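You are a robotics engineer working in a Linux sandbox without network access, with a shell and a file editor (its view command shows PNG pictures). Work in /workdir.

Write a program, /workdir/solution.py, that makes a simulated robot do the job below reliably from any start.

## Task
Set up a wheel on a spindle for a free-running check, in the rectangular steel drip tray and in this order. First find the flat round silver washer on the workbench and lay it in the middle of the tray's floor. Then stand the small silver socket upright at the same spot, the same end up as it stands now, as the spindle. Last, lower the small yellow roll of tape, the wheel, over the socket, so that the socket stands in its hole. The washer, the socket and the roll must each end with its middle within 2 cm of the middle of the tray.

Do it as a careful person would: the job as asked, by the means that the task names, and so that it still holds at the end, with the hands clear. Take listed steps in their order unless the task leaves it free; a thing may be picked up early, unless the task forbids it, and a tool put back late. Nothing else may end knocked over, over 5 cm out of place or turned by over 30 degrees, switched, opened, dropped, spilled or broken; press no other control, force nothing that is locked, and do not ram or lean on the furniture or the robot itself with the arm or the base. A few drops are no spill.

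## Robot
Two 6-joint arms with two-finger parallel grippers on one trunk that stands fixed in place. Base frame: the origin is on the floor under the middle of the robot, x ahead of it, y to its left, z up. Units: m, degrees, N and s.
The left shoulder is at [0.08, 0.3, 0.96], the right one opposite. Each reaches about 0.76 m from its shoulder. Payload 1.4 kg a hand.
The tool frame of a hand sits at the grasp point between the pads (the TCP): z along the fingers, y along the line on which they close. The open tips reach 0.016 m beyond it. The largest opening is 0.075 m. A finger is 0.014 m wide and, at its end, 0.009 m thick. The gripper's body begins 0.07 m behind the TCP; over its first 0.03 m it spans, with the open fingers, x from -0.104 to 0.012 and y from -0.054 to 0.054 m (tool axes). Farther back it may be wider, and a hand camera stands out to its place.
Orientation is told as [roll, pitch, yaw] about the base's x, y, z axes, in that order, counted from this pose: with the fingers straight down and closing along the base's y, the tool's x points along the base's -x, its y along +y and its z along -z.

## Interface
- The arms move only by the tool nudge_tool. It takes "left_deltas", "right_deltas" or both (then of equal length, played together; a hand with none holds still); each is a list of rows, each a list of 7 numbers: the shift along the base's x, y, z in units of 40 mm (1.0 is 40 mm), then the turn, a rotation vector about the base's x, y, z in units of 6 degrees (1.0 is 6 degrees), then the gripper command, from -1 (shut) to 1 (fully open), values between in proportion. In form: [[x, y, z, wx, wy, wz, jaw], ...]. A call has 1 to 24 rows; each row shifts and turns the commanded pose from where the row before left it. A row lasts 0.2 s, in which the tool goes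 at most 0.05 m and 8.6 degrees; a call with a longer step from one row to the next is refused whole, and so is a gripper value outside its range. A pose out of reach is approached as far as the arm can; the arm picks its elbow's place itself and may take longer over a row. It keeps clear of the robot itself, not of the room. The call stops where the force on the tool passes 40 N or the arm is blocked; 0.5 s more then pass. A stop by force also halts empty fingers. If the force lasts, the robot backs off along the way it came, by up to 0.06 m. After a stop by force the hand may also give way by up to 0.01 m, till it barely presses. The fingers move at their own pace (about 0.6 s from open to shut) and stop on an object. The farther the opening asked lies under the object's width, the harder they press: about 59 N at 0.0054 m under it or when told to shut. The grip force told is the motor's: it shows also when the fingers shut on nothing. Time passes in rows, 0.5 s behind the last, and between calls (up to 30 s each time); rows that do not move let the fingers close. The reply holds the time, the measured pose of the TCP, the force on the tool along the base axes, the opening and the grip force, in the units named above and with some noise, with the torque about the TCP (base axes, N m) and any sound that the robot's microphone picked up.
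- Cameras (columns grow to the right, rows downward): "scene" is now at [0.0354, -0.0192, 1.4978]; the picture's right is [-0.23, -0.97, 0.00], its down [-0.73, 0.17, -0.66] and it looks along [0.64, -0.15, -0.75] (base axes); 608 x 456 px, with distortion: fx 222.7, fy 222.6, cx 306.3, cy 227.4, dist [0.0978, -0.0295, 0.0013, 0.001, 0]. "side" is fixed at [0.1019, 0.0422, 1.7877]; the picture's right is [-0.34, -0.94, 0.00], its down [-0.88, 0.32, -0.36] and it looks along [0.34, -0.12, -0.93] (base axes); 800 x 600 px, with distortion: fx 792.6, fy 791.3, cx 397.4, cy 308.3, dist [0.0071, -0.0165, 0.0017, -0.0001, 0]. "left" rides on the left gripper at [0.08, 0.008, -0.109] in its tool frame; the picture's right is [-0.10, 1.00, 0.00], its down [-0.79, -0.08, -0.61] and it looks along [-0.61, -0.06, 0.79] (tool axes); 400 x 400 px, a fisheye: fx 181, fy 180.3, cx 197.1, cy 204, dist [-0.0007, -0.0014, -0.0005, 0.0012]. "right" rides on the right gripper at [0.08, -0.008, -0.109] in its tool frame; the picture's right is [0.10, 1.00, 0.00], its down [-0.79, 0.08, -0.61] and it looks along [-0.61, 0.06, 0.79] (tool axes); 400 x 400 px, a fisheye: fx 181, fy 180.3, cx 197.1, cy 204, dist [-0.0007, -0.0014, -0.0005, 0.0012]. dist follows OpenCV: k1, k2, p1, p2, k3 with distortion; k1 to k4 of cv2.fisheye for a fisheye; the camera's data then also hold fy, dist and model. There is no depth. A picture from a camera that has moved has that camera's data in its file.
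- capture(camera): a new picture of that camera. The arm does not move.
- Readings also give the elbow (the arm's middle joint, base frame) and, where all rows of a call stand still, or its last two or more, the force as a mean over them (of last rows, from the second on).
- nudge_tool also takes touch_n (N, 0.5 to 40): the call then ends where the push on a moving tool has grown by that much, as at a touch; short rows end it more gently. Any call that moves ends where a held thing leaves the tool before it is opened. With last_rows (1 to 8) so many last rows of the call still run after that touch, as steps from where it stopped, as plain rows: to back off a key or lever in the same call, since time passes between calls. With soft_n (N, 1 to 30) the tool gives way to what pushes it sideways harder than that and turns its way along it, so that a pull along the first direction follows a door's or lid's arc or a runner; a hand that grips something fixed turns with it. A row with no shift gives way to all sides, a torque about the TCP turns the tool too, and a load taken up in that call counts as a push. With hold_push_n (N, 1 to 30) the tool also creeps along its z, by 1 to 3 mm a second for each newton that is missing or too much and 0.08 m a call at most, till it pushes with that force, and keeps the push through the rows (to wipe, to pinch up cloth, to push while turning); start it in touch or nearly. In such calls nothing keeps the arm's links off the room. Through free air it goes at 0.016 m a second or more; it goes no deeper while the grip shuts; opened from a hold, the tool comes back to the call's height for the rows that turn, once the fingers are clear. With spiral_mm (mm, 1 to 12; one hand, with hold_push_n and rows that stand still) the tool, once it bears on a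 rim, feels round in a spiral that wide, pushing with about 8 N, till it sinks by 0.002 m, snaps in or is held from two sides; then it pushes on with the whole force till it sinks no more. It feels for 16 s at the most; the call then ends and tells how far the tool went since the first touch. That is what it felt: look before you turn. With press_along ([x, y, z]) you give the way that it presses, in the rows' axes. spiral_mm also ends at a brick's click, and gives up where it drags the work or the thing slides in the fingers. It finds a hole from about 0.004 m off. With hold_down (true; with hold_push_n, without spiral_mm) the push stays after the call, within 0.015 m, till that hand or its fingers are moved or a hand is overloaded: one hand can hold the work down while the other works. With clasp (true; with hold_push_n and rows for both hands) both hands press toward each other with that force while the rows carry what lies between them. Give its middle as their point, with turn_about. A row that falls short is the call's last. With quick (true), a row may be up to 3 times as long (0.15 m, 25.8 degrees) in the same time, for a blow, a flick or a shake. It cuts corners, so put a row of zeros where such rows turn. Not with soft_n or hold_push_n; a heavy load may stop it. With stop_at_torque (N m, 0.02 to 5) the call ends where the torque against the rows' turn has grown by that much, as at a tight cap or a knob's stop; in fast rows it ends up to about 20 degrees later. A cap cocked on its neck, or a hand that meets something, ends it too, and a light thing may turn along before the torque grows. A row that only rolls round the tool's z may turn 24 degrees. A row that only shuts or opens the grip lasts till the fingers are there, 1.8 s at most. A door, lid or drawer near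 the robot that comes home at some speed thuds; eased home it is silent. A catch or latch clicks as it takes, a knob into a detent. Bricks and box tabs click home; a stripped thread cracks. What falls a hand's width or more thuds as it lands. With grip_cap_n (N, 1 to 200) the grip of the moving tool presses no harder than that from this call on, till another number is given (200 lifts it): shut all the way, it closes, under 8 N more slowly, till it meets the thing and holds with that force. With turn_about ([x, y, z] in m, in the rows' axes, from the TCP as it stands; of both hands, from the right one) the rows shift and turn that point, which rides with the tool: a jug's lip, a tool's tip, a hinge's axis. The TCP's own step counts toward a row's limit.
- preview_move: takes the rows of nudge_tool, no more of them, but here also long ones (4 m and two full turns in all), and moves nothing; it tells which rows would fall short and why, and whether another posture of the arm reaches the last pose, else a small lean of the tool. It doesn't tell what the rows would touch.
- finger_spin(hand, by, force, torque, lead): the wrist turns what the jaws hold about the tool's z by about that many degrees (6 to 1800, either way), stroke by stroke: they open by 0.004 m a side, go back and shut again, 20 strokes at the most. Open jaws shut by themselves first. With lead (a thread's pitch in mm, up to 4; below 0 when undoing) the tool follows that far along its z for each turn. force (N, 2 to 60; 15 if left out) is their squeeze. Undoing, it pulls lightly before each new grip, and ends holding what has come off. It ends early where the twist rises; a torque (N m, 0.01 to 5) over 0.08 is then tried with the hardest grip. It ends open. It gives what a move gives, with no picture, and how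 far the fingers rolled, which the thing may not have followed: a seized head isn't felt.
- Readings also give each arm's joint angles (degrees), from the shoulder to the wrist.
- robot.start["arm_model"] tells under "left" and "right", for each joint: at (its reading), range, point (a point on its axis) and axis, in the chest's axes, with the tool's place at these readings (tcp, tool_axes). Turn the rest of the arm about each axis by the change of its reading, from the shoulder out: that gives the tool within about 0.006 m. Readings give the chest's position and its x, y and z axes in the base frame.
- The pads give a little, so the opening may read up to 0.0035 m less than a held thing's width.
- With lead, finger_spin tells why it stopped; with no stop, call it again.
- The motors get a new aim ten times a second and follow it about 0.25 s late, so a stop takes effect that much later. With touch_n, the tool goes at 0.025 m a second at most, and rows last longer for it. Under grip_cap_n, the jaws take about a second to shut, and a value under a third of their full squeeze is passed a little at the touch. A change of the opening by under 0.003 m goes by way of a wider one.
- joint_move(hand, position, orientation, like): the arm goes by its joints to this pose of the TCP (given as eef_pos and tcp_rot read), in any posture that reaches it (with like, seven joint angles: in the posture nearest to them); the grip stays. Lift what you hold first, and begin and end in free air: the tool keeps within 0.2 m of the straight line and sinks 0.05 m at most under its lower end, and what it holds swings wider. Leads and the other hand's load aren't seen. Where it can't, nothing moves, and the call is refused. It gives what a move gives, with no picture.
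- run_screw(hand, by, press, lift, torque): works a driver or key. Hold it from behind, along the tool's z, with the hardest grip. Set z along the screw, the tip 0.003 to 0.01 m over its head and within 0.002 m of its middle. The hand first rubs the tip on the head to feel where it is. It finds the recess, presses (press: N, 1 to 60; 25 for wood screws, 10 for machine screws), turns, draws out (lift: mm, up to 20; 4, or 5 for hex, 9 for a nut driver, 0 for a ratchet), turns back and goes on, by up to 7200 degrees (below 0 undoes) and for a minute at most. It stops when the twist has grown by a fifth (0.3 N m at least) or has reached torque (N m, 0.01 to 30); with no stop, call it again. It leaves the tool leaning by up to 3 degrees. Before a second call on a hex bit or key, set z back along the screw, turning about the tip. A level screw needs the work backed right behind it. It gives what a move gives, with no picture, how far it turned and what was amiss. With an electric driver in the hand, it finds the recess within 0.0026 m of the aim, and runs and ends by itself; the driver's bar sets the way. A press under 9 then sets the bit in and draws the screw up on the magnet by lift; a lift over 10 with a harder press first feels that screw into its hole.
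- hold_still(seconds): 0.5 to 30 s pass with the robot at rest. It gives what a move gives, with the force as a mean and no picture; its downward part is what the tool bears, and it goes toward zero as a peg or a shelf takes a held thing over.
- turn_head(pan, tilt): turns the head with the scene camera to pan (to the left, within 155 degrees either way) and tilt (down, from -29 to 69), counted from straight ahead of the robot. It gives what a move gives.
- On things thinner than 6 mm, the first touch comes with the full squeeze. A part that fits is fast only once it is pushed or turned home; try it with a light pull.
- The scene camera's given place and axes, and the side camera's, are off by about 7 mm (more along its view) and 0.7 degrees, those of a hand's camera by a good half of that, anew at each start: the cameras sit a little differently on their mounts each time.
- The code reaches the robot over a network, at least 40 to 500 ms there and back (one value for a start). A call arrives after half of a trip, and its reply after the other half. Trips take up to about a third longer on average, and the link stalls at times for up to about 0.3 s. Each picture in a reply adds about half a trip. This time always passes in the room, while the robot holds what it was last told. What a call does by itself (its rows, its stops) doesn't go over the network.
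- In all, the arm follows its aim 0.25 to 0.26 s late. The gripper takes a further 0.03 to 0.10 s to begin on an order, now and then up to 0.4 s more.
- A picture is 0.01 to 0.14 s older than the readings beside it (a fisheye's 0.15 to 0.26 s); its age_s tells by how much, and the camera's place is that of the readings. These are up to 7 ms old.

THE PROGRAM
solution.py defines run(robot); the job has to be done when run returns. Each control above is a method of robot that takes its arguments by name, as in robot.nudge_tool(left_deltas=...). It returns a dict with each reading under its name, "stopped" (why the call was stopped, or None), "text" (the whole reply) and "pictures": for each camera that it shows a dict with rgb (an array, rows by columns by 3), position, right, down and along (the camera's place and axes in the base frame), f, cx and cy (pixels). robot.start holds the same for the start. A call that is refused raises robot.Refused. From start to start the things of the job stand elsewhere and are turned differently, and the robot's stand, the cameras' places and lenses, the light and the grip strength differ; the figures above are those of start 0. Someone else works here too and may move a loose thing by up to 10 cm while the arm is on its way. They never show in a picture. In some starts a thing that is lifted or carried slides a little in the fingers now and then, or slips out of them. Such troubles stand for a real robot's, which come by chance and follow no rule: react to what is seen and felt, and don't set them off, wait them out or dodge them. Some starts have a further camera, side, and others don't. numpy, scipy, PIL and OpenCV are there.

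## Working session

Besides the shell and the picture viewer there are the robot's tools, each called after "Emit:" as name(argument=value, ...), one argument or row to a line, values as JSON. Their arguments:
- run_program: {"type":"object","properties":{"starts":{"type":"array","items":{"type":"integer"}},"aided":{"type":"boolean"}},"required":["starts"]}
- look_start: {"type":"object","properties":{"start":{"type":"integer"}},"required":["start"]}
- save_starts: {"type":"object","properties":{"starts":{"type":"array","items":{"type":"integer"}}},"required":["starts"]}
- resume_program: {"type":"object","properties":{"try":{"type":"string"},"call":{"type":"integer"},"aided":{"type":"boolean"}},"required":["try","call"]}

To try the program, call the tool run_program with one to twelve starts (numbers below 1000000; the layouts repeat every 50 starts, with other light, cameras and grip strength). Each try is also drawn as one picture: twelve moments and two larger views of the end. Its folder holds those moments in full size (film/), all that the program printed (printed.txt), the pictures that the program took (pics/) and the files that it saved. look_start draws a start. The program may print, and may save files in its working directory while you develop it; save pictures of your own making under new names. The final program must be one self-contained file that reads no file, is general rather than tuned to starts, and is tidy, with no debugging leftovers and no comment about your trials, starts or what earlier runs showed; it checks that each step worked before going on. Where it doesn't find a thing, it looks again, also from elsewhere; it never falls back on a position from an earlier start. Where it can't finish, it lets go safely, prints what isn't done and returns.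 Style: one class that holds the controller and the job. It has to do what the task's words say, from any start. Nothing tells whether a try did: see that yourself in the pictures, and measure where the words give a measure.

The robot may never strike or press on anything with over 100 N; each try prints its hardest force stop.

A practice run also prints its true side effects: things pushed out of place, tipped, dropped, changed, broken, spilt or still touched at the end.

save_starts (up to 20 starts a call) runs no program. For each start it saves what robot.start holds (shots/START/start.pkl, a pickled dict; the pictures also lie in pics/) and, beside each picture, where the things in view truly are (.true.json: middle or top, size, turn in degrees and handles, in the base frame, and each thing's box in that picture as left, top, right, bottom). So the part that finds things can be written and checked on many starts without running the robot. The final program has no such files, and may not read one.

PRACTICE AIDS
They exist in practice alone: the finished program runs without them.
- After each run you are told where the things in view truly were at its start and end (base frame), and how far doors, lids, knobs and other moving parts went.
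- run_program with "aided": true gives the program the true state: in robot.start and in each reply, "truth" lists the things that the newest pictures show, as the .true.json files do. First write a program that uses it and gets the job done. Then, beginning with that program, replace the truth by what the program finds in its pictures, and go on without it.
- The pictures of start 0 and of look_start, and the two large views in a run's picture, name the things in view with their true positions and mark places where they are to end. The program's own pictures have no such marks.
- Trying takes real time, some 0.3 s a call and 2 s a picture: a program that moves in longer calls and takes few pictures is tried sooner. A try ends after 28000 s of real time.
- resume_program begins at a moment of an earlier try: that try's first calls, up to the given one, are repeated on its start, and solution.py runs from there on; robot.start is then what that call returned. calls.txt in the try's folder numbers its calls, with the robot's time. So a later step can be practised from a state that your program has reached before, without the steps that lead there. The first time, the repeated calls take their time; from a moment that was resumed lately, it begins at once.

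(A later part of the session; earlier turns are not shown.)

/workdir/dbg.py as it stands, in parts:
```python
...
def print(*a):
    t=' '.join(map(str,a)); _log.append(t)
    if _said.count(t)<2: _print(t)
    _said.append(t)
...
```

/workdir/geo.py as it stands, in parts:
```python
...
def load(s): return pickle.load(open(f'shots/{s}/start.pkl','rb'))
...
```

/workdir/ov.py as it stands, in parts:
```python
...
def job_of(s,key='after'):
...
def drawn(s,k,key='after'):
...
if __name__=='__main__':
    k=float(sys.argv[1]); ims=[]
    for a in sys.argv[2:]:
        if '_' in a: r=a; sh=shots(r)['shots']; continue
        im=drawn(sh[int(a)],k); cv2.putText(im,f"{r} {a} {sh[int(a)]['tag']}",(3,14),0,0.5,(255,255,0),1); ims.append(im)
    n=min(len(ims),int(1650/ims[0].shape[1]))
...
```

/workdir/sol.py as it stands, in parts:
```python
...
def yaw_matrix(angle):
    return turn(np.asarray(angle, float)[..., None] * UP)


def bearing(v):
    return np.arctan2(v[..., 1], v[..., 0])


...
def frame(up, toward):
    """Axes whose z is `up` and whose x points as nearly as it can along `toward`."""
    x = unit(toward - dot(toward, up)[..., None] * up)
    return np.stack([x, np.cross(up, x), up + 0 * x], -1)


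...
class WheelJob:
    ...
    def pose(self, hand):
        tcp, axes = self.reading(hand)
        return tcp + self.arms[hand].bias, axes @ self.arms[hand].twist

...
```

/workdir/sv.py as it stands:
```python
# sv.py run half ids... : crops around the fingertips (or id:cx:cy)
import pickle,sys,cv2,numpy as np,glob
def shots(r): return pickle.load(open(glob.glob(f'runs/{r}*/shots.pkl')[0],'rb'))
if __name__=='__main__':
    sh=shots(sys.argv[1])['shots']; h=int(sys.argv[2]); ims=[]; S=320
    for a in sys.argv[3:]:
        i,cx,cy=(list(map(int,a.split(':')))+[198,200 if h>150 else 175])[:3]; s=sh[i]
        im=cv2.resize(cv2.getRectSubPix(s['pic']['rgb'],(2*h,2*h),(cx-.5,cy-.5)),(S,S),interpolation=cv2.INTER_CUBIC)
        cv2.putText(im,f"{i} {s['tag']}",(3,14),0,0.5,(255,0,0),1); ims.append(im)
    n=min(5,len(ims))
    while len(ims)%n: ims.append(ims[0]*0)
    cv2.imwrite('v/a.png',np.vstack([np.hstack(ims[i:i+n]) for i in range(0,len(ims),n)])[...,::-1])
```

```bash
cd /workdir && cut -c1-150 runs/013_start2/log.txt | head -120
```

```text
[  6] survey tray [512.3 -74.7 850.0] 87.1
[  6]     tape [ 475.0  256.0  859.5] err [ 0.3  4.8  0.5] tilt 0
[  6]     socket [ 586.0  250.0  864.0] err [ 1.3  4.6  0.0] tilt 0
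[  6]     washer [ 619.0 -293.0  851.2] err [ 7.4 -4.5  0.2] tilt 0
[  6] route washer right cost 1.4 head/lean 1/36 16/28 tray
[  8] #1 r [499.9 -99.5 969.5] b [10.7 -9.3 -4.1] tw [ 1.8  3.1 -1.6] w 74.8 tray 0.80 0.85 
[  8] route washer right cost 1.4 head/lean 1/36 16/28 tray
[ 11] #2 r [ 608.2 -285.8  935.6] b [ 7.3 -2.7 -4.9] tw [ 1.5  2.7 -1.3] w 38.1 tray 0.85 0.36 
[ 11]     washer r0.04 q 0.60  [ 614.5 -292.4  851.2]  err [ 2.9 -3.9  0.2] tilt 0
[ 14] #3 r [ 607.9 -291.7  879.7] b [ 6.1 -2.3 -8.1] tw [ 1.4  2.8 -1.1] w 38.1 tray 0.81 0.31 
[ 14]     washer r0.012 q 0.52  [ 611.3 -291.6  851.3]  err [-0.3 -3.0  0.3] tilt 0
[ 22]   sink True at [ 2.2  0.2  2.1] short [ 1.8 -1.7  3.0  2.7  2.9]
[ 23] #4 r [ 607.9 -291.4  867.0] b [  6.1  -2.3 -10.0] tw [ 1.4  2.8 -1.1] w 38.1  TOUCH -1.9
[ 23]     washer r0.012 q 0.55  [ 605.8 -290.8  850.8]  err [-5.8 -2.2 -0.2] tilt 0
[ 32]   sink True at [ 1.6  0.3  0.8] short [ 1.2 -0.1  0.7  3.4  2.0  2.8]
[ 33] #5 r [ 601.8 -290.5  867.0] b [  6.1  -2.3 -10.1] tw [ 1.4  2.8 -1.1] w 38.1  TOUCH -0.1
[ 33]     washer r0.012 q 0.48  [ 604.2 -289.7  851.3]  err [-7.4 -1.1  0.3] tilt 0
Setback: the washer is no longer where it was.
[ 33] route washer right cost 0.7 head/lean 1/32 16/28 tray
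[ 37] #6 r [ 607.3 -289.3  954.3] b [10.7 -2.0 -7.4] tw [ 1.4  2.5 -1.0] w 38.1 tray 0.90 0.38 
[ 37]     washer r0.04 q 0.62  [ 616.6 -289.0  851.2]  err [ 4.9 -0.5  0.2] tilt 0
[ 39] #7 r [ 614.1 -288.9  885.3] b [10.7 -2.0 -7.4] tw [ 1.4  2.5 -1.0] w 38.1 tray 0.89 0.29 
[ 39]     washer r0.012 q 0.58  [ 611.6 -288.3  853.4]  err [-0.1  0.3  2.4] tilt 0
[ 49]   sink True at [-0.7 -0.1 -0.7] short [ 3.4  0.3 -1.0  1.1  2.7  2.8  2.9]
[ 50] #8 r [ 606.3 -288.5  867.3] b [10.7 -2.0 -8.7] tw [ 1.4  2.5 -1.0] w 38.1  TOUCH -1.3
[ 50]     washer r0.012 q 0.54  [ 610.9 -289.6  851.1]  err [-0.7 -1.1  0.1] tilt 0
[ 51]   shut: w 22.6 F 10.1
[ 53] #9 r [ 609.0 -286.9  936.8] b [11.8 -1.3 -8.6] tw [ 1.5  2.4 -1.2] w 22.3 tray 0.92 0.37 
[ 53]     held q 0.42 off [  4.7  16.1] err [ 6.8  0.6  1.5] tilt 2
[ 53] route washer right cost 0.3 head/lean - 16/28 tray
[ 56] #10 r [510.0 -79.0 954.7] b [10.1 -6.9 -7.0] tw [ 2.0  2.5 -2.1] w 22.3 tray 0.85 0.78 
[ 56]     held q 0.36 off [  4.7  16.1] err [ 4.2  1.6  1.3] tilt 4
[ 59] #11 r [510.7 -75.5 887.0] b [11.5 -7.0 -6.6] tw [ 1.9  2.7 -1.9] w 22.3 tray 0.75 0.66 
[ 59]     held q 0.40 off [  4.7  16.1] err [ 4.7  2.2  1.6] tilt 4
Setback: the right arm stopped in row 3 (right hand): the held thing left the tool; the commanded pose is now the measured one.
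[ 65] #12 r [510.3 -77.0 940.8] b [11.3 -8.6 -7.2] tw [ 2.2  2.5 -2.0] w 38.5 tray 0.86 0.76 
[ 65]     washer r0.015 q 0.72  [501.9 -81.1 855.2]  err [ 0.6 -0.4  0.2] tilt 0
[ 65] route washer right cost 0.0 head/lean 26/24 26/24 tray
[ 68] #13 r [498.8 -79.4 949.4] b [10.1 -7.4 -5.2] tw [ 1.9  2.9 -1.7] w 38.5 tray 0.82 0.78 
[ 68]     washer r0.04 q 0.76  [501.7 -80.8 855.2]  err [ 0.4 -0.1  0.2] tilt 0
[ 70] #14 r [501.5 -81.1 891.3] b [10.4 -7.2 -6.0] tw [ 1.4  2.7 -2.3] w 38.5 tray 0.66 0.66 
[ 70]     washer r0.012 q 0.65  [502.5 -80.2 854.7]  err [ 1.2  0.6 -0.3] tilt 0
[ 77]   sink True at [-0.1  0.1  1.1] short [-1.9  1.5  2.4  2.8  2.9]
[ 78] #15 r [501.5 -83.4 871.5] b [11.7 -9.5 -6.7] tw [ 1.7  2.6 -2.4] w 38.5 tray 0.67 0.54 TOUCH -0.7
[ 78]     washer r0.012 q 0.59  [501.2 -81.4 855.0]  err [-0.0 -0.7  0.0] tilt 0
[ 79]   shut: w 22.8 F 10.2
[ 81] #16 r [502.4 -81.9 937.6] b [10.2 -8.2 -6.3] tw [ 1.7  2.8 -1.8] w 22.8 tray 0.80 0.76 
[ 81]     held q 0.48 off [  6.4  17.0] err [ 1.9  1.2 -0.5] tilt 1
[ 81] route washer right cost 0.0 head/lean - 26/24 tray
[ 83] #17 r [512.2 -76.2 953.3] b [10.4 -9.6 -5.2] tw [ 1.8  2.8 -1.8] w 22.8 tray 0.89 0.76 
[ 83]     held q 0.48 off [  6.5  17.4] err [ 2.1  1.1 -0.2] tilt 1
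[ 85] #18 r [513.2 -76.0 890.3] b [12.4 -9.6 -5.7] tw [ 1.8  2.8 -1.8] w 22.8 tray 0.79 0.61 
[ 85]     held q 0.36 off [  6.5  17.4] err [ 2.9  1.2 -1.2] tilt 0
[ 91]   sink True at [ 0.7  0.5 -1.2] short [-1.7 -3.4  2.6  2.3  2.7]
[ 92] #19 r [512.1 -74.3 872.3] b [12.5 -9.2 -6.0] tw [ 1.8  2.8 -2.0] w 22.8 tray 0.78 0.54 
[ 92]     held q 0.56 off [  5.7  18.0] err [ 3.9  1.3 -1.5] tilt 1
[ 95] #20 r [511.6 -72.9 942.0] b [10.6 -8.9 -6.3] tw [ 1.8  2.8 -1.9] w 37.5 tray 0.88 0.73 
[ 95]     washer r0.015 q 0.73  [511.3 -74.3 855.1]  err [ 1.0  0.4  0.1] tilt 0
[ 95] route socket left cost 3.6 head/lean -25/40 -20/40 tray
[ 98] #21 l [ 437.1    0.6  971.7] b [ 5.1  5.6  0.2] tw [-1.2 -0.7 -6.1] w 74.9 tray 0.86 0.85 
[ 98] route socket left cost 3.9 head/lean -25/40 -20/40 tray
[101] #22 l [ 575.6  252.8  953.8] b [ 3.1  3.8  2.8] tw [-0.6 -0.0 -6.2] w 38.0 tray 0.86 0.64 
[101]     socket r0.04 q 0.65  [ 583.3  250.3  864.1]  err [-1.4  4.9  0.1] tilt 0
[105] #23 l [ 574.9  254.1  904.3] b [ 1.6  4.3  0.4] tw [-0.4 -0.1 -6.2] w 38.0 tray 0.71 0.62 
[105]     socket r0.012 q 0.63  [ 581.5  250.2  864.4]  err [-3.2  4.8  0.4] tilt 0
[109]   sink False at [ 0.3  0.2 -1.6] short [ 2.4 -3.8 -2.5 -1.8]
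[110] #24 l [ 575.9  253.3  871.9] b [ 1.6  4.3  0.4] tw [-0.4 -0.1 -6.2] w 38.0  
[110]     socket r0.012 q 0.62  [ 579.1  250.1  865.2]  err [-5.6  4.6  1.2] tilt 0
[111]   shut: w 18.5 F 30.1
[113] #25 l [ 580.6  253.2  944.6] b [ 3.7  4.6  1.4] tw [-0.6 -0.1 -6.3] w 18.5 tray 0.83 0.61 
[113]     held q 0.52 off [-1.0  5.8] err [-3.0  4.9  3.8] tilt 0
[113] route socket left cost 2.7 head/lean - -20/40 tray
[115] #26 l [511.3 -79.1 948.7] b [ 8.4 -0.5 -3.2] tw [-1.1 -0.7 -5.4] w 18.3 tray 0.89 0.79 
[115]     held q 0.42 off [-0.9  5.8] err [-0.8  0.1  1.9] tilt 1
[115]     washer r0.015 q 0.49  [510.8 -74.8 855.3]  err [ 0.6 -0.1  0.3] tilt 0
[117] #27 l [507.1 -74.2 889.6] b [ 7.9 -1.4 -4.0] tw [-1.0 -0.6 -5.1] w 18.3 tray 0.87 0.75 
[117]     held q 0.61 off [-0.9  5.9] err [ 0.1  0.0  0.6] tilt 1
[125]   sink True at [ 1.6 -2.3  0.2] short [-0.8  1.8  1.8 -0.6  3.5  2.8  2.8]
[126] #28 l [508.2 -75.6 874.7] b [ 7.9 -1.4 -4.0] tw [-1.0 -0.6 -5.1] w 18.3  
[126]     held q 0.41 off [-0.9  5.9] err [-0.7 -1.5  0.8] tilt 1
[129] #29 l [506.3 -71.6 941.9] b [ 8.0 -0.9 -3.6] tw [-1.2 -0.7 -5.3] w 38.2 tray 0.90 0.84 
[129]     socket r0.015 q 0.66  [515.1 -76.2 870.5]  err [ 1.9 -0.5 -0.5] tilt 0
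[129] route tape left cost 4.7 head/lean -6/40 -20/40 tray
[132] #30 l [ 468.6  257.4  950.6] b [ 7.2 -2.8 -1.5] tw [-0.6 -1.0 -6.3] w 74.8 tray 0.92 0.63 
[132]     tape r0.04 q 0.74  [ 473.1  250.4  859.4]  err [-1.5 -0.8  0.4] tilt 0
[134] #31 l [ 469.0  252.2  898.7] b [ 7.3 -2.6 -1.0] tw [-0.5 -0.9 -6.4] w 74.8 tray 0.89 0.60 
[134]     tape r0.012 q 0.73  [ 472.7  249.9  859.3]  err [-2.0 -1.3  0.3] tilt 0
[138]   sink False at [-0.5  0.5 -3.5] short [-2.8 -3.3 -3.5]
[139] #32 l [ 465.6  251.1  866.4] b [ 7.3 -2.6 -1.0] tw [-0.5 -0.9 -6.4] w 74.8  
[139]     tape r0.012 q 0.63  [ 473.2  251.1  859.3]  err [-1.5 -0.1  0.3] tilt 0
[140]   shut: w 60.6 F 29.7
[142] #33 l [ 465.9  250.9  942.9] b [ 5.7 -3.4 -1.2] tw [-0.5 -0.9 -6.2] w 60.6 tray 0.91 0.66 
[142]     held q 0.65 off [-1.4 10.2] err [-2.3 -0.0 -0.1] tilt 0
[142] route tape left cost 4.2 head/lean - -20/40 tray
[144] #34 l [511.4 -69.7 947.7] b [ 8.8 -0.2 -2.7] tw [-1.3 -0.6 -5.5] w 60.6 tray 0.89 0.71 
[144]     held q 0.58 off [-1.3 10.1] err [ 0.1 -0.4  1.8] tilt 1
[144]     socket r0.015 q 0.72  [514.8 -76.4 870.5]  err [ 1.5 -0.7 -0.5] tilt 0
[147] #35 l [506.0 -72.7 915.3] b [ 9.4  0.3 -4.0] tw [-1.4 -0.5 -5.4] w 60.6 tray 0.91 0.69 
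[147]     held q 0.55 off [-0.9 12.0] err [ 0.7 -0.8 -0.3] tilt 1
[157]   sink True at [ 1.7 -3.3 -1.5] short [ 0.2  3.8 -0.2 -3.3 -1.9  0.0  2.6  3.0  2.7]
[158] #36 l [506.5 -76.0 870.7] b [ 9.4  0.3 -4.0] tw [-1.4 -0.5 -5.4] w 60.6  
[158]     held q 0.13 off [-0.9 12.0] err [ 0.3 -1.3 -1.7] tilt 2
[161] #37 l [501.8 -71.0 937.2] b [ 8.7  0.0 -3.8] tw [-1.3 -0.6 -5.4] w 75.1 tray 0.91 0.85 
[161]     tape r0.015 q 0.59  [516.2 -77.0 863.9]  err [ 2.9  0.7  0.9] tilt 0
[161]     socket r0.008 q 0.51 0.54  [519.5 -73.5 865.9] LYING -114 err [ 6.2  2.2 -5.1] tilt 0
[161] route tape right cost 7.2 head/lean 26/24 -21/24 RELAY [ 450.0 -450.0  859.5]
[167] #38 r [514.2 -78.8 953.1] b [10.5 -9.6 -5.4] tw [ 1.8  2.9 -1.7] w 74.8 tray 0.89 0.76 
[167]     tape r0.04 q 0.71  [515.4 -77.2 863.7]  err [ 2.2  0.6  0.7] tilt 0
[170] #39 r [514.6 -76.6 904.3] b [11.3 -8.8 -6.9] tw [ 1.7  2.8 -1.9] w 74.8 tray 0.86 0.66 
[170]     tape r0.012 q 0.69  [515.2 -77.4 863.9]  err [ 1.9  0.4  0.9] tilt 0
[175]   sink False at [ 0.6 -0.6 -0.5] short [ 0.3  1.4  0.5 -2.1]
[176] #40 r [513.6 -78.0 876.1] b [11.3 -7.8 -6.0] tw [ 1.7  2.8 -2.0] w 74.8 tray 0.84 0.47 
[176]     tape r0.012 q 0.59  [515.0 -77.9 863.8]  err [ 1.7 -0.2  0.8] tilt 0
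[177]   shut: w 59.4 F 29.5
[179] #41 r [512.4 -77.8 939.6] b [ 9.7 -7.5 -6.3] tw [ 1.7  3.0 -2.0] w 59.4 tray 0.89 0.68 
[179]     held q 0.57 off [  3.9  11.2] err [-0.2  0.2  1.7] tilt 1
[179] route tape right cost 7.1 head/lean - -21/24 RELAY [ 450.0 -450.0  859.5]
[181] #42 r [ 446.6 -449.5  954.2] b [ 9.7 -7.5 -6.3] tw [ 1.7  3.0 -2.0] w 59.0 tray 0.86 0.26 
[181]     held q 0.46 off [  7.6  10.3] err [ -3.8 -10.8   3.6] tilt 7
[184] #43 r [ 453.7 -450.6  886.7] b [ 9.7 -7.5 -6.3] tw [ 1.7  3.0 -2.0] w 59.0 tray 0.87 0.11 
```

```bash
cd /workdir && python3 - <<'E'
s=open('ov.py').read()
s=s.replace("im=drawn(sh[int(a)],k);","im=drawn(sh[int(a)],k); im=im[int((175-H)*k):int((175+H)*k),int((198-H)*k):int((198+H)*k)].copy() if H else im;").replace("k=float(sys.argv[1]); ims=[]","k,H=(list(map(float,sys.argv[1].split(':')))+[0])[:2]; ims=[]")
open('ov.py','w').write(s)
E
python3 ov.py 4:50 013_start4 12 13 14 15 16 17 19 20 013_start2 25 26 36 37
```

```text
(no output)
```

View /workdir/v/a.png

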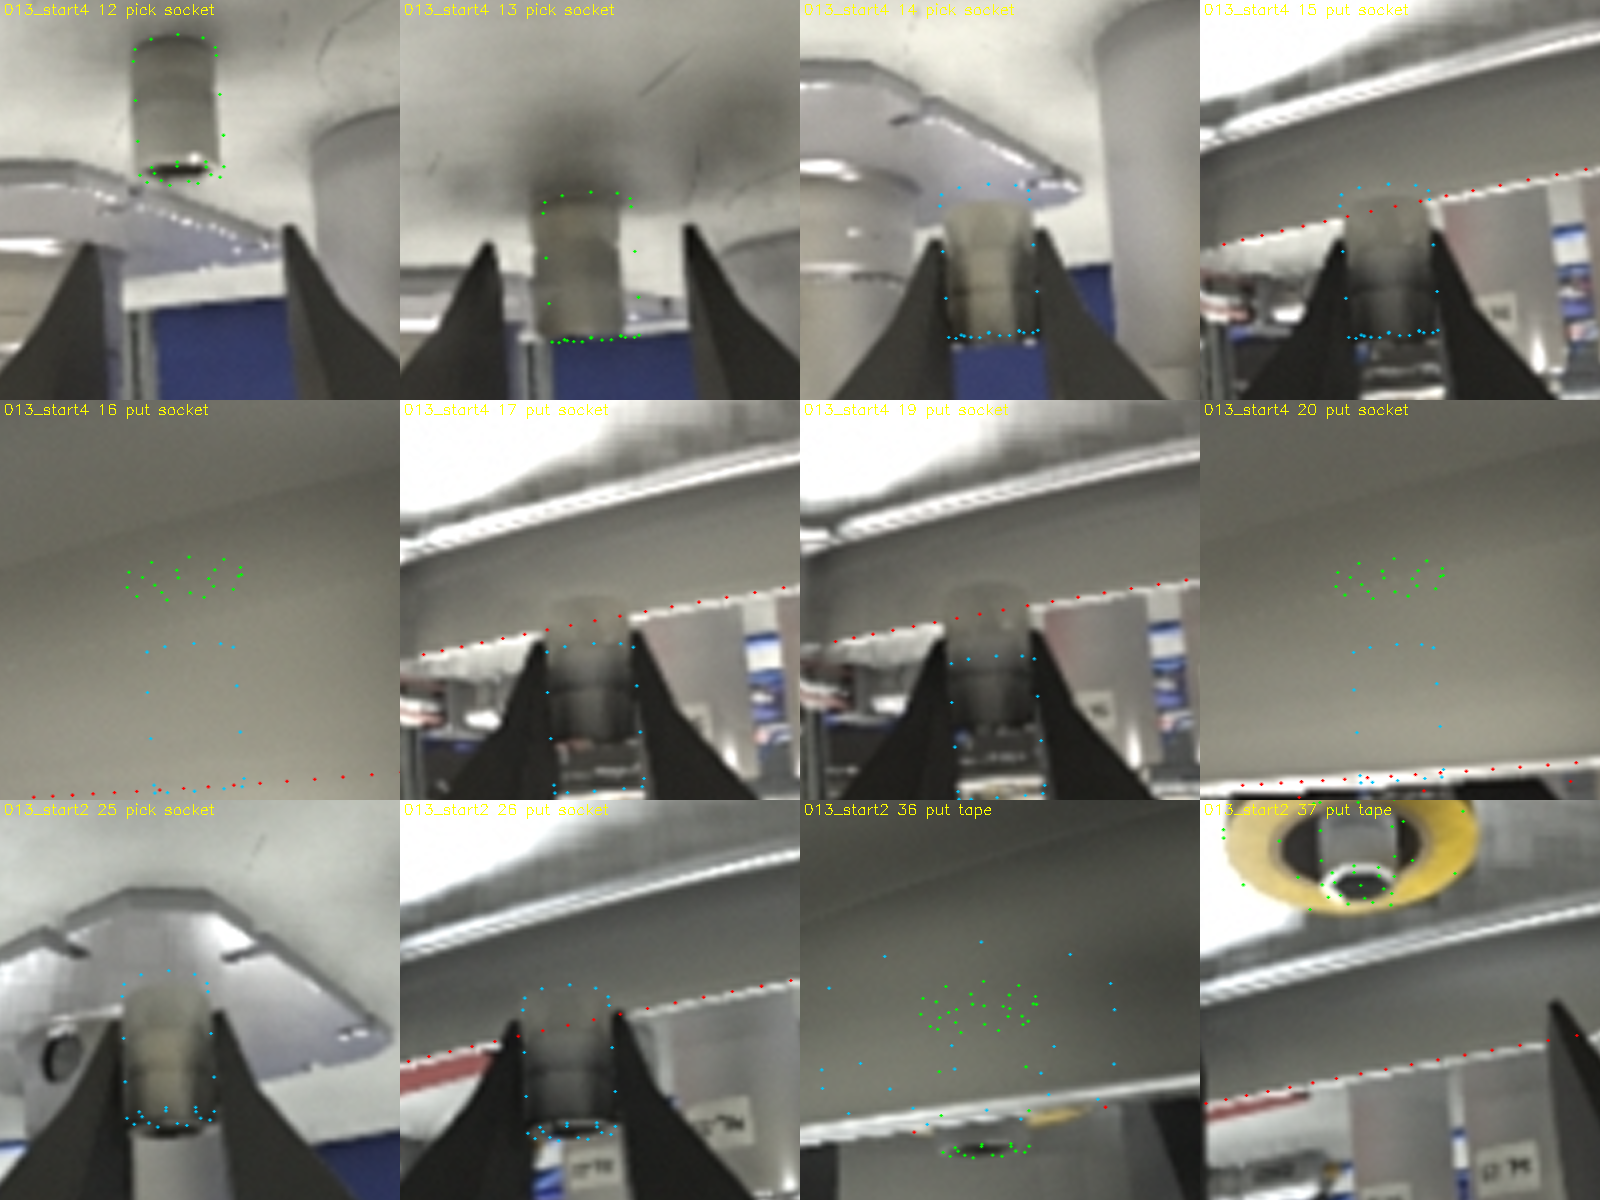

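```bash
cd /workdir && cut -c1-150 runs/013_start5/log.txt | head -84
```

```text
[  6] survey tray [ 475.4 -196.9  850.0] 90.9
[  6]     tape [ 427.0  205.0  859.5] err [ 0.1  2.8  0.5] tilt 0
[  6]     socket [ 532.0  118.0  864.0] err [ 0.2  2.0  0.0] tilt 0
[  6]     washer [ 388.0 -389.0  851.2] err [ 1.9 -1.2  0.2] tilt 0
[  6] route washer right cost 1.6 head/lean 15/32 14/28 tray
[  9] #1 r [ 449.3 -206.1  971.2] b [ 4.5 -1.0  1.7] tw [ 1.1 -0.2  3.5] w 75.4 tray 0.88 0.91 
[  9] route washer right cost 1.6 head/lean 15/32 14/28 tray
[ 12] #2 r [ 384.9 -383.7  941.2] b [ 6.2  4.0 -1.6] tw [ 0.7 -0.1  3.6] w 38.0 tray 0.76 0.86 
[ 12]     washer r0.04 q 0.46  [ 391.0 -386.9  851.2]  err [ 4.9  0.8  0.2] tilt 0
[ 14] #3 r [ 386.9 -385.9  883.2] b [ 7.0  6.3 -0.7] tw [ 0.7  0.4  3.7] w 38.0 tray 0.71 0.74 
[ 14]     washer r0.012 q 0.55  [ 388.3 -384.5  851.9]  err [ 2.2  3.3  0.9] tilt 0
[ 21]   sink True at [-0.8  0.4 -0.4] short [-1.2 -2.1  2.6  2.6  2.8]
[ 22] #4 r [ 383.2 -385.3  867.3] b [ 7.0  6.3 -0.7] tw [ 0.7  0.4  3.7] w 38.1  TOUCH -0.1
[ 22]     washer r0.012 q 0.50  [ 388.1 -383.1  851.2]  err [ 2.0  4.7  0.2] tilt 0
[ 23]   shut: w 22.5 F 12.9
[ 25] #5 r [ 389.1 -387.7  941.4] b [ 7.0  6.3 -0.7] tw [ 0.7  0.4  3.7] w 22.5 tray 0.62 0.85 
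[ 25]     held q 0.64 off [  3.6  16.8] err [ 3.8  4.5  1.3] tilt 0
[ 25] route washer right cost 0.2 head/lean - 14/28 tray
[ 27] #6 r [ 469.1 -204.7  947.4] b [ 5.8  0.2  0.5] tw [ 1.1 -0.2  3.5] w 22.5 tray 0.88 0.84 
[ 27]     held q 0.39 off [  3.6  16.8] err [ 1.5  1.3  1.0] tilt 4
[ 30] #7 r [ 472.0 -198.9  887.2] b [ 6.9 -0.7 -1.0] tw [ 1.2 -0.2  3.4] w 22.5 tray 0.75 0.70 
[ 30]     held q 0.31 off [  3.6  16.8] err [ 2.3  1.0 -0.3] tilt 5
[ 37]   sink True at [ 3.7  0.7 -2.0] short [-2.6 -1.0  0.7  2.3  2.9  3.1]
[ 38] #8 r [ 475.4 -197.3  870.6] b [ 7.9 -0.7 -1.0] tw [ 1.4 -0.4  3.3] w 22.5 tray 0.78 0.63 
[ 38]     held q 0.61 off [  2.5  17.7] err [ 4.3  0.1 -1.1] tilt 0
[ 43] #9 r [ 468.0 -198.3  882.3] b [ 7.3 -0.6 -1.8] tw [ 1.3 -0.3  3.4] w 22.5 tray 0.75 0.69 
[ 43]     held q 0.34 off [  2.5  17.7] err [ 3.6  1.1 -1.5] tilt 1
[ 50]   sink True at [ 2.8  0.8 -3.0] short [-0.3 -0.4  0.3  1.8  2.9  2.7]
[ 51] #10 r [ 472.7 -197.6  870.6] b [ 7.8 -0.6 -1.0] tw [ 1.3 -0.4  3.4] w 22.8 tray 0.79 0.64 
[ 51]     held q 0.62 off [  2.1  18.3] err [ 5.1  0.9 -1.4] tilt 0
[ 55] #11 r [ 465.6 -196.4  885.8] b [ 5.4  1.6  0.2] tw [ 0.7 -0.1  3.4] w 22.8 tray 0.80 0.69 
[ 55]     held q 0.37 off [  2.1  18.3] err [ 2.6  3.3  0.6] tilt 1
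[ 63]   sink True at [ 1.3 -0.8 -0.9] short [-0.1 -0.2 -0.1  2.2  2.7  2.9]
[ 64] #12 r [ 471.9 -200.9  870.9] b [ 7.3 -0.0 -1.2] tw [ 1.2 -0.3  3.2] w 22.8 tray 0.80 0.64 
[ 64]     held q 0.60 off [  1.7  18.9] err [ 4.9  0.6 -1.5] tilt 0
Setback: the washer keeps coming down off its place.
[ 65] route washer right cost 0.2 head/lean - 14/28 tray
[ 68] #13 r [ 466.3 -198.7  950.0] b [ 5.6 -0.1 -0.0] tw [ 1.2 -0.1  3.4] w 22.8 tray 0.88 0.82 
[ 68]     held q 0.34 off [  1.7  18.9] err [ 3.9  1.9 -0.6] tilt 1
[ 71] #14 r [ 466.9 -196.5  887.5] b [ 5.3  1.9  0.1] tw [ 0.7  0.1  3.3] w 22.8 tray 0.83 0.69 
[ 71]     held q 0.37 off [  1.7  18.9] err [ 2.5  3.4 -0.1] tilt 1
[ 78]   sink True at [ 3.9  0.4 -1.6] short [ 1.2 -3.6  1.0  2.7  3.0  2.9]
[ 79] #15 r [ 474.4 -199.8  870.9] b [ 7.6  0.4 -1.0] tw [ 1.2 -0.3  3.3] w 22.8 tray 0.77 0.65 
[ 79]     held q 0.58 off [  1.4  19.5] err [ 5.2  0.0 -1.7] tilt 0
[ 82] #16 r [ 464.4 -199.6  886.3] b [ 5.5  0.8  0.5] tw [ 0.7  0.0  3.4] w 22.8 tray 0.83 0.70 
[ 82]     held q 0.34 off [  1.4  19.5] err [ 3.5  3.2 -0.7] tilt 0
[ 91]   sink True at [ 2.2  0.7 -1.5] short [ 2.2  0.5  0.0  0.2  2.6  2.9  2.9]
[ 92] #17 r [ 472.2 -200.4  871.0] b [ 7.8 -1.5 -0.9] tw [ 1.3 -0.3  3.4] w 22.8 tray 0.79 0.65 
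[ 92]     held q 0.60 off [  1.1  20.0] err [ 6.4  0.4 -3.0] tilt 1
[ 95] #18 r [ 464.4 -198.1  884.2] b [ 5.5  0.0  0.3] tw [ 0.7  0.0  3.4] w 22.8 tray 0.82 0.69 
[ 95]     held q 0.46 off [  0.4  20.9] err [ 5.0  3.2 -1.6] tilt 1
[103]   sink True at [ 1.9  1.3 -2.6] short [ 6.3 -2.7  0.8 -0.3  3.2  2.8  2.4]
[104] #19 r [ 470.4 -200.0  871.0] b [ 7.9 -2.1 -0.8] tw [ 1.3 -0.3  3.4] w 22.8 tray 0.79 0.66 
[104]     held q 0.59 off [  0.3  21.3] err [ 7.8  0.1 -3.8] tilt 1
Setback: the right arm stopped in row 3 (right hand): the held thing left the tool; the commanded pose is now the measured one.
[108] #20 r [ 462.4 -199.9  943.4] b [ 5.5  0.3  0.1] tw [ 1.0 -0.2  3.4] w 38.5 tray 0.88 0.83 
[108]     washer r0.015 q 0.73  [ 466.3 -199.1  855.1]  err [ 2.0  0.8  0.1] tilt 0
[108] route socket right cost 4.4 head/lean 42/48 4/48 tray
[111] #21 r [ 528.0  114.0  950.5] b [ 5.5  0.3  0.1] tw [ 1.0 -0.2  3.4] w 38.5 tray 0.00 0.00 
[111]     socket r0.04 q 0.71  [ 534.8  123.1  865.4]  err [ 3.0  7.1  1.4] tilt 0
[113] #22 r [ 530.5  116.4  910.6] b [ 5.5  0.3  0.1] tw [ 1.0 -0.2  3.4] w 38.5 tray 0.00 0.00 
[113]     socket r0.012 q 0.71  [ 534.1  122.3  868.0]  err [ 2.4  6.3  4.0] tilt 0
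[117]   sink False at [-2.8 -2.0 -0.7] short [-0.3  2.9 -7.8]
[118] #23 r [ 525.0  114.7  875.3] b [ 5.5  0.3  0.1] tw [ 1.0 -0.2  3.4] w 38.5  
[118]     socket r0.012 q 0.55 0.52  [ 537.4  124.9  869.8]  err [ 5.6  8.9  5.8] tilt 0
[125]   sink False at [ 0.0  1.1 -0.8] short [-1.1 -2.1 -4.3 -0.7]
[126] #24 r [ 531.0  120.4  877.1] b [ 5.5  0.3  0.1] tw [ 1.0 -0.2  3.4] w 38.5  
[126]     socket r0.012 q 0.39 0.47  [ 537.6  129.0  863.3] LYING -52 err [ 5.8 13.0 -0.7] tilt 0
Setback: the socket is no longer where it was.
[126] route socket left cost 57.1 head/lean -52/28 80/28 RELAY [ 420.0  300.0  864.0]
[131] #25 l [378.3 -57.7 965.1] b [ 9.6  8.3 -4.9] tw [-0.7  1.8  5.1] w 75.3 tray 0.89 0.65 
[131] route socket left cost 57.0 head/lean -52/28 80/28 RELAY [ 420.0  300.0  864.0]
[134] #26 l [ 535.5  127.5  948.1] b [ 8.6  4.3 -0.4] tw [ 1.2  1.7  5.0] w 38.1 tray 0.81 0.66 
[134]     socket r0.04 q 0.70  [ 532.6  116.0  864.2]  err [ 0.8 -0.0  0.2] tilt 0
[134] route socket right cost 4.3 head/lean 41/48 4/48 tray
[140] #27 r [ 527.1  109.7  947.9] b [ 5.5  0.3  0.1] tw [ 1.0 -0.2  3.4] w 38.5 tray 0.00 0.00 
[140]     socket r0.04 q 0.69  [ 535.4  124.4  865.2]  err [ 3.6  8.4  1.2] tilt 0
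[142] #28 r [ 528.4  119.1  909.0] b [ 5.5  0.3  0.1] tw [ 1.0 -0.2  3.4] w 38.5 tray 0.00 0.00 
[142]     socket r0.012 q 0.71  [ 534.3  123.4  867.5]  err [ 2.5  7.4  3.5] tilt 0
[150]   sink False at [-2.2 -1.1 -3.7] short [ 2.9  5.2 -0.6 -4.8 -3.6]
[151] #29 r [ 525.7  116.7  871.8] b [ 5.5  0.3  0.1] tw [ 1.0 -0.2  3.4] w 38.5  
[151]     socket r0.012 q 0.65  [ 534.9  121.2  869.2]  err [ 3.1  5.1  5.2] tilt 0
[160]   sink False at [ 0.1  0.0  0.1] short [ 0.4 -0.2  0.5 -0.5  0.1]
[161] #30 r [ 528.6  115.6  877.3] b [ 5.5  0.3  0.1] tw [ 1.0 -0.2  3.4] w 38.5  
```

```bash
cd /workdir && grep -n -A16 "def check_hold\|def measure_held\|def see_held" old/v1/s_job.py | head -40; grep -n "held\|sink\|Setback" runs/013_start6/log.txt | cut -c1-130 | head -50
```

```text
240:    def check_hold(self, view):
241-        """Make sure that the part is still in the fingers, and see how it sits there."""
242-        name, hand = self.held.name, self.held.hand
243-        if abs(self.width(hand) + 0.001 - 2 * PARTS[name].radius) > 0.004:
244-            raise RuntimeError(f"the {name} is not in the fingers")
245-        axes, spot = self.pose(hand)[1], self.held_spot()
246-        slides = np.arange(-0.009, 0.0091, 0.001)
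247-        fit = fit_part(view, name, lambda _: spot, [0.003, 0.003, 0.003, 0.03, 0.03, 1e-4], spot + grid(slides, [0], slides) @ axes.T)
248-        if fit.score > 0.3 and fit.support > 0.55:
249-            slide, ray = fit.centre - spot, unit(spot - view["position"])
250-            slide -= (1 - PARTS[name].ranging) * (slide @ ray) * ray
251-            self.held.offset = self.held.offset + slide @ axes * [1, 0, 1]
252-
253-    # ---- planning
254-
255-    def wall_distance(self, points):
256-        """Level distance to the tray's wall, negative inside."""
12:[ 22]   sink True at [ 0.2  0.2  0.6] short [ 4.8 -1.7  0.2  2.8  2.8  2.8]
17:[ 26]     held q 0.67 off [  6.6  15.5] err [ 2.1 -0.3 -0.1] tilt 2
20:[ 29]     held q 0.49 off [  5.6  16.5] err [ 2.5  1.5 -0.3] tilt 5
22:[ 31]     held q 0.46 off [  5.6  17.0] err [ 2.4  3.3 -0.2] tilt 5
23:[ 39]   sink True at [ 1.5  0.5 -1.3] short [-2.0  1.3 -0.7  0.8  3.1  2.7  2.8]
25:[ 40]     held q 0.59 off [  5.0  17.1] err [ 3.8  2.6 -1.3] tilt 1
35:[ 57]   sink False at [ 0.1 -0.1  0.2] short [ 2.4 -2.8 -1.1 -1.3]
40:[ 61]     held q 0.56 off [  0.1  11.5] err [ 1.4 -6.1  1.3] tilt 1
43:[ 63]     held q 0.42 off [  0.2  11.9] err [ 0.5  0.1 -1.0] tilt 1
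45:[ 65]     held q 0.54 off [  0.1  12.0] err [-0.2 -1.2 -0.9] tilt 0
46:[ 72]   sink True at [ 2.6 -1.4 -1.1] short [-0.1 -1.2 -1.0  2.6  2.6  2.8]
48:[ 73]     held q 0.50 off [-0.1 12.0] err [-0.7 -0.7 -0.9] tilt 1
56:[ 90]   sink False at [ 0.5 -0.3 -1.3] short [-1.6 -2.4 -4.2  2.1 -0.6]
61:[ 94]     held q 0.64 off [-0.9  7.0] err [-0.5  1.4  2.1] tilt 1
64:[ 96]     held q 0.43 off [-0.8  6.8] err [-0.8  1.2  1.5] tilt 1
67:[ 98]     held q 0.53 off [-14.1   3.0] err [  8.1   4.3  11.3] tilt 1
68:[103]   sink True at [  0.4   0.9  10.9] short [ 4.7  5.4  5.2]
69:Setback: the socket did not come down on its place.
72:[106]     held q 0.43 off [-1.7  7.7] err [ 0.3  1.6  1.0] tilt 0
75:[108]     held q 0.53 off [-14.1   2.8] err [  8.4   3.3  11.3] tilt 1
76:[113]   sink True at [-0.1  0.0 11.0] short [ 3.7  5.2  5.2]
77:Setback: the socket did not come down on its place.
80:[115]     held q 0.44 off [-15.5   6.2] err [ 10.3   5.0  10.5] tilt 2
83:[117]     held q 0.52 off [-1.2  7.4] err [ 0.4 -0.3  0.6] tilt 1
84:[124]   sink True at [ 4.4  0.9  0.5] short [-0.5 -2.1  2.3  2.9  2.9]
86:[125]     held q 0.51 off [-3.2  8.7] err [ 2.9  1.1  1.3] tilt 1
88:[128]     held q 0.49 off [-3.0  9.2] err [ 2.6  2.4  0.8] tilt 1
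89:[135]   sink True at [ 1.2  0.6  0.3] short [-0.0 -0.1  1.3  2.6  2.8  3.2]
91:[136]     held q 0.51 off [-7.9 12.9] err [ 8.1  4.1  0.8] tilt 0
93:[139]     held q 0.47 off [-3.3 10.1] err [ 2.5  1.9  0.1] tilt 1
94:[147]   sink True at [ 2.9  1.4 -0.7] short [-1.5 -0.2  1.1  2.9  2.8  2.9]
96:[148]     held q 0.46 off [-9.2 14.4] err [ 8.9  5.4  0.1] tilt 1
97:Setback: the socket keeps coming down off its place.
100:[152]     held q 0.43 off [-9.3 15.3] err [ 10.8   4.7   0.1] tilt 1
103:[154]     held q 0.46 off [-5.8 13.0] err [ 7.9  3.2 -1.6] tilt 0
104:[162]   sink True at [ 3.2  0.8 -2.2] short [-2.1 -1.5  1.3  2.9  3.1  2.6]
106:[163]     held q 0.40 off [-5.8 13.0] err [ 8.4  2.7 -1.5] tilt 1
114:[175]   sink False at [-0.1  1.2 -0.6] short [-1.5 -3.3 -1.4]
119:[179]     held q 0.68 off [ 1.4  8.9] err [ 2.2  3.0  6.9] tilt 1
122:[181]     held q 0.67 off [  6.3  10.3] err [ 0.5  1.9  1.3] tilt 1
125:[185]     held q 0.77 off [  6.2  10.4] err [ 0.0  1.3  0.6] tilt 1
126:[195]   sink True at [ 1.8  0.8  0.9] short [ 0.6 -1.1 -1.1 -1.2 -0.8  1.1  2.9  2.9  3.0]
128:[196]     held q 0.05 off [  6.2  10.4] err [-0.3  2.0  0.5] tilt 2
```

```bash
cd /workdir && cat > hd.py <<'E'
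# true in-hand offsets for all held shots
import glob,pickle,sys,numpy as np
from ov import *
np.set_printoptions(precision=1,suppress=True,linewidth=200)
TN={'washer':'washer','socket':'socket','tape':'insulating tape'}
def true_mid(j,s,name,tr):
    t=[t for t in s['truth'] or [] if t['name']==TN[name]]
    if not t or tr is None: return None,None
    a=np.radians(tr['yaw']); b=S.bearing(j.tray.rotation[:,0]); d=(b-a+np.pi/2)%np.pi-np.pi/2
    return S.yaw_matrix(d)@(np.array(t[0]['centre'])-[*tr.get('top',tr.get('centre'))[:2],.85])+j.tray.centre,t[0].get('tilt')
def all_shots(first=8,last=999):
    for r in sorted(glob.glob('runs/*/shots.pkl')):
        k=r.split('/')[1]
        if not first<=int(k[:3])<=last or int(k[:3]) in (10,11,12): continue
        tr=None
        for i,s in enumerate(pickle.load(open(r,'rb'))['shots']):
            for t in s['truth'] or []:
                if t['name']=='drip tray': tr=t
            if 'after' in s: yield k,i,s,tr
if __name__=='__main__':
  line='';prev=None
  for k,i,s,tr in all_shots(*map(int,sys.argv[1:])):
    j=job_of(s)
    if not j.held: prev=None; continue
    m,tilt=true_mid(j,s,j.held.name,tr)
    if m is None: continue
    tcp,A=j.pose(j.held.hand); F=S.frame(S.UP,np.cross(A[:,1],S.UP)); d=(m-tcp)@F
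    if prev!=(k,j.held.name):
        print(line); line=f"{k} {j.held.name} lean {np.degrees(np.arctan2(-A[2,0],-A[2,2])):.0f} bel {((A@j.held.offset)@F)[::2]*1e3}:"
    prev=(k,j.held.name); line+=f" {d[0]*1e3:.0f},{d[2]*1e3:.0f}"+(f"/{tilt}" if tilt>5 else '')
  print(line)
E
python3 hd.py | cut -c1-190
```

```text
008_start0 washer lean 20 bel [  3.  -16.4]: 2,-15 4,-16 1,-19 3,-17
008_start0 socket lean 38 bel [ 6.7 -4.8]: 7,-6 7,-6 6,-6 7,-5
008_start0 tape lean 35 bel [ 4.8 -8.3]: 4,-8 4,-9 5,-10 5,-8
008_start10 washer lean 28 bel [  4.2 -13.7]: 22,-84
008_start10 washer lean 27 bel [  2.6 -13.7]: 6,-14 7,-17 6,-18 6,-18 6,-17
008_start10 socket lean 28 bel [ 4.4 -6.3]: 4,-7 4,-6 5,-5 5,-4
008_start10 tape lean 28 bel [ 3.5 -9. ]: 2,-12 4,-10 3,-10 4,-8
008_start15 washer lean 20 bel [  1.2 -14.2]: 6,-17 3,-17 5,-16 6,-17 6,-17 6,-17
008_start15 socket lean 36 bel [ 2.6 -6.4]: -13,-8 -7,-7 -9,-7 -9,-7
008_start15 tape lean 36 bel [ 6.4 -8.1]: 0,-9 6,-10 5,-9 5,-9
008_start19 washer lean 21 bel [  4.5 -16.5]: 6,-14 6,-16 7,-15 8,-15 8,-15
008_start19 socket lean 23 bel [ 1.3 -4.8]: 1,-6 2,-6 2,-5 2,-5
008_start19 tape lean 24 bel [ 4.  -9.7]: 4,-9 5,-11 4,-10 4,-9
009_start1 washer lean 20 bel [  5.1 -14.2]: 8,-15 7,-18 5,-17 5,-17
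009_start1 socket lean 19 bel [ 2.9 -4.4]: 4,-6 5,-5 4,-6 5,-4
009_start1 socket lean 27 bel [ 5.5 -5.1]: 3,-7 3,-6 3,-6 3,-6
009_start1 tape lean 27 bel [ 3.9 -8.5]: 5,-15 7,-19 7,-19 7,-19
009_start1 tape lean 32 bel [ 3.7 -9.1]: 0,-15 3,-10 3,-10 4,-10
009_start3 washer lean 32 bel [  3.6 -13.4]: 3,-17 4,-18 3,-16 3,-16
009_start3 socket lean 40 bel [ 4.6 -6. ]: 6,-6 3,-7 3,-8 5,-7 5,-7 5,-7
009_start3 tape lean 40 bel [ 6.2 -6.3]: 6,-6 7,-8 7,-8 7,-8 7,-7 7,-7
009_start4 washer lean 29 bel [  3.5 -13.7]: 16,-84
009_start4 washer lean 32 bel [  3.7 -13.4]: 20,-85
009_start6 washer lean 32 bel [  4.  -13.3]: 61,-88
009_start6 washer lean 40 bel [  4.1 -12.7]: 57,-86
009_start7 washer lean 32 bel [  2.  -13.3]: 6,-14 7,-17 7,-17 7,-17 7,-18
009_start7 socket lean 34 bel [ 7.4 -6. ]: 11,-7 8,-8 7,-7 8,-6
009_start7 tape lean 35 bel [ 4.6 -9.2]: 8,-10 5,-11 5,-11 6,-10
009_start8 washer lean 48 bel [  7.7 -11.6]: 24,-83
009_start8 washer lean 48 bel [  5.6 -11.5]: 23,-85
009_start8 washer lean 48 bel [  5.2 -11.7]: 21,-84
009_start8 washer lean 47 bel [  6.  -11.7]: 23,-86
009_start8 washer lean 48 bel [  3.9 -11.6]: 20,-85
013_start2 washer lean 32 bel [  4.5 -16.2]: -2,-18 -1,-18 -2,-18
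013_start2 washer lean 23 bel [  0.4 -16.4]: -1,-18 -1,-18 -2,-17 -2,-17
013_start2 socket lean 40 bel [ 4.2 -6.8]: 9,-8 5,-6 4,-5 5,-5
013_start2 tape lean 39 bel [ 7.4 -7.1]: 10,-7 7,-9 7,-8 8,-7
013_start2 tape lean 23 bel [  1.1 -12.3]: 1,-14 -3,-16/7 -2,-16/6 -2,-14
013_start4 washer lean 32 bel [  5.8 -16. ]: 1,-16 2,-17 1,-17 2,-16
013_start4 socket lean 47 bel [ 4.9 -7.9]: 13,-5 10,-8 10,-7 10,-8 9,-9 11,-10 9,-9 10,-9
013_start5 washer lean 32 bel [  5.4 -16. ]: 1,-17 3,-17 2,-16 2,-16 2,-15 2,-16 3,-18 3,-16 3,-17 4,-17 3,-16 4,-17 2,-15 4,-17 2,-15
013_start5 socket lean 48 bel [11.7 -7.7]: -6,-13 -5,-7 -4,-8 -4,-8
013_start6 washer lean 32 bel [  2.5 -16.2]: 1,-17 0,-17 -1,-17 -1,-16
013_start6 socket lean 40 bel [ 6.5 -9.8]: 5,-10 7,-8 7,-8 8,-8
013_start6 socket lean 36 bel [ 4.  -6.7]: 4,-7 5,-7 4,-5 5,-6 4,-5 5,-7 5,-6 5,-6 5,-7 5,-7 5,-6 6,-6 5,-7 4,-5 4,-5
013_start6 tape lean 51 bel [ 5.8 -6.4]: 2,-14 3,-13 4,-12 4,-12
```

```bash
cd /workdir && cut -c1-150 runs/013_start5/log.txt | sed -n '84,135p'; python3 ov.py 4:50 013_start5 21 22 23 24 29 30 31 32
```

```text
[161] #30 r [ 528.6  115.6  877.3] b [ 5.5  0.3  0.1] tw [ 1.0 -0.2  3.4] w 38.5  
[161]     socket r0.012 q 0.55  [ 538.1  124.1  869.9]  err [ 6.3  8.1  5.9] tilt 0
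[170]   sink False at [-0.7 -0.4 -2.0] short [ 1.5  0.1 -1.8  0.2 -2.9]
[171] #31 r [ 531.0  118.1  875.9] b [ 5.5  0.3  0.1] tw [ 1.0 -0.2  3.4] w 38.5  
[171]     socket r0.012 q 0.45 0.48  [ 539.1  129.5  864.1] LYING -52 err [  7.3  13.5   0.1] tilt 0
Setback: the socket is no longer where it was.
[171] route socket left cost 57.0 head/lean -52/28 -62/28 RELAY [ 420.0  420.0  864.0]
[177] #32 l [ 538.2  136.7  950.1] b [ 9.6  4.4 -0.8] tw [ 1.2  1.6  5.0] w 38.1 tray 0.80 0.71 
[177]     socket r0.04 q 0.68  [ 533.0  114.7  864.2]  err [ 1.2 -1.3  0.2] tilt 0
[177] route socket right cost 4.3 head/lean 41/48 4/48 tray
[183] #33 r [ 525.1  110.9  945.3] b [ 5.5  0.3  0.1] tw [ 1.0 -0.2  3.4] w 38.5 tray 0.00 0.00 
[183]     socket r0.04 q 0.66  [ 535.7  124.2  865.1]  err [ 3.9  8.2  1.1] tilt 0
[186] #34 r [ 528.2  119.9  904.8] b [ 5.5  0.3  0.1] tw [ 1.0 -0.2  3.4] w 38.5  
[186]     socket r0.012 q 0.67  [ 534.9  122.7  868.4]  err [ 3.2  6.7  4.4] tilt 0
[193]   sink False at [-0.2  0.5  0.3] short [-2.9  8.3  2.0  0.0 -2.1]
[194] #35 r [ 528.4  117.7  876.7] b [ 5.5  0.3  0.1] tw [ 1.0 -0.2  3.4] w 38.5  
[194]     socket r0.012 q 0.60  [ 540.0  123.7  869.6]  err [ 8.2  7.7  5.6] tilt 0
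[201]   sink False at [-1.2 -1.1 -0.5] short [ 0.8  1.2 -6.9]
[202] #36 r [ 532.4  117.0  877.1] b [ 5.5  0.3  0.1] tw [ 1.0 -0.2  3.4] w 38.5  
[202]     socket r0.012 q 0.55  [ 542.6  125.7  869.5]  err [ 10.9   9.7   5.5] tilt 0
[209]   sink False at [ 0.8 -0.6 -0.2] short [ 2.2 -4.4 -3.1 -0.2]
[210] #37 r [ 537.1  119.5  877.3] b [ 5.5  0.3  0.1] tw [ 1.0 -0.2  3.4] w 38.5  
[210]     socket r0.012 q 0.57  [ 542.5  128.6  869.1]  err [ 10.8  12.6   5.1] tilt 0
Setback: the socket is no longer where it was.
[210] route socket right cost 6.4 head/lean 42/48 4/48 tray
[214] #38 r [ 539.7  123.3  957.9] b [ 5.5  0.3  0.1] tw [ 1.0 -0.2  3.4] w 38.5 tray 0.00 0.00 
[214]     socket r0.04 q 0.66  [ 534.6  121.6  865.9]  err [ 2.9  5.5  1.9] tilt 0
[216] #39 r [ 528.7  116.1  906.3] b [ 5.5  0.3  0.1] tw [ 1.0 -0.2  3.4] w 38.5  
[216]     socket r0.012 q 0.67  [ 533.7  122.4  869.2]  err [ 1.9  6.4  5.2] tilt 0
[222]   sink False at [-0.6 -0.3 -2.8] short [ 2.8  5.6 -3.9  5.7 -2.1 -2.8]
[223] #40 r [ 526.8  116.5  874.5] b [ 5.5  0.3  0.1] tw [ 1.0 -0.2  3.4] w 38.5  
[223]     socket r0.012 q 0.56  [ 537.3  124.5  870.0]  err [ 5.5  8.5  6.0] tilt 0
[230]   sink False at [ 0.2  0.2 -1.8] short [-4.2 -2.4 -0.7 -2.1]
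[231] #41 r [ 531.2  119.1  876.2] b [ 5.5  0.3  0.1] tw [ 1.0 -0.2  3.4] w 38.5  
[231]     socket r0.012 q 0.57  [ 540.7  127.2  869.9]  err [  9.0  11.1   5.9] tilt 0
[238]   sink False at [ 0.3  0.4 -0.6] short [ 0.6 -4.3  0.4 -1.0]
[239] #42 r [ 534.7  121.9  877.3] b [ 5.5  0.3  0.1] tw [ 1.0 -0.2  3.4] w 38.5  
[239]     socket r0.012 q 0.54 0.49  [ 542.9  130.4  869.6]  err [ 11.1  14.4   5.6] tilt 0
[240]   shut: w 16.3 F 29.0
[242] #43 r [ 536.2  121.5  941.2] b [ 5.5  0.3  0.1] tw [ 1.0 -0.2  3.4] w 16.3 tray 0.00 0.00 
[242]     held q 0.50 off [ 2.6  8.5] err [ 7.9  7.5  5.5] tilt 1
[242] route socket right cost 1.8 head/lean - 4/48 tray
[245] #44 r [ 459.7 -199.4  952.4] b [ 5.1  0.4  0.6] tw [ 1.1 -0.3  3.3] w 16.3 tray 0.88 0.83 
[245]     held q 0.40 off [ 2.6  8.5] err [ 8.9  2.8 -0.2] tilt 1
[245]     washer r0.015 q 0.62  [ 467.8 -198.1  855.1]  err [ 3.5  1.8  0.1] tilt 0
[247] #45 r [ 464.5 -197.1  893.9] b [ 5.1  0.4  0.6] tw [ 1.1 -0.3  3.3] w 16.3  
[247]     held q 0.60 off [-9.8 13.2] err [ 20.4   2.9   6.3] tilt 0
[255]   sink True at [ 0.6 -0.2  5.9] short [-0.5  2.9  2.9  2.7  3.0  2.7]
[256] #46 r [ 452.1 -199.4  877.9] b [ 5.1  0.4  0.6] tw [ 1.1 -0.3  3.3] w 16.3  
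[256]     held q 0.09 off [-9.8 13.2] err [ 20.0   1.6   6.3] tilt 1
[259] #47 r [ 445.0 -200.0  947.8] b [ 4.5  2.2  0.7] tw [ 0.9 -0.4  3.1] w 38.1 tray 0.88 0.93 
[259]     socket r0.015 q 0.31 0.40  [ 457.1 -201.7  863.3] LYING -9 err [10.8  1.2 -5.7] tilt 13
```

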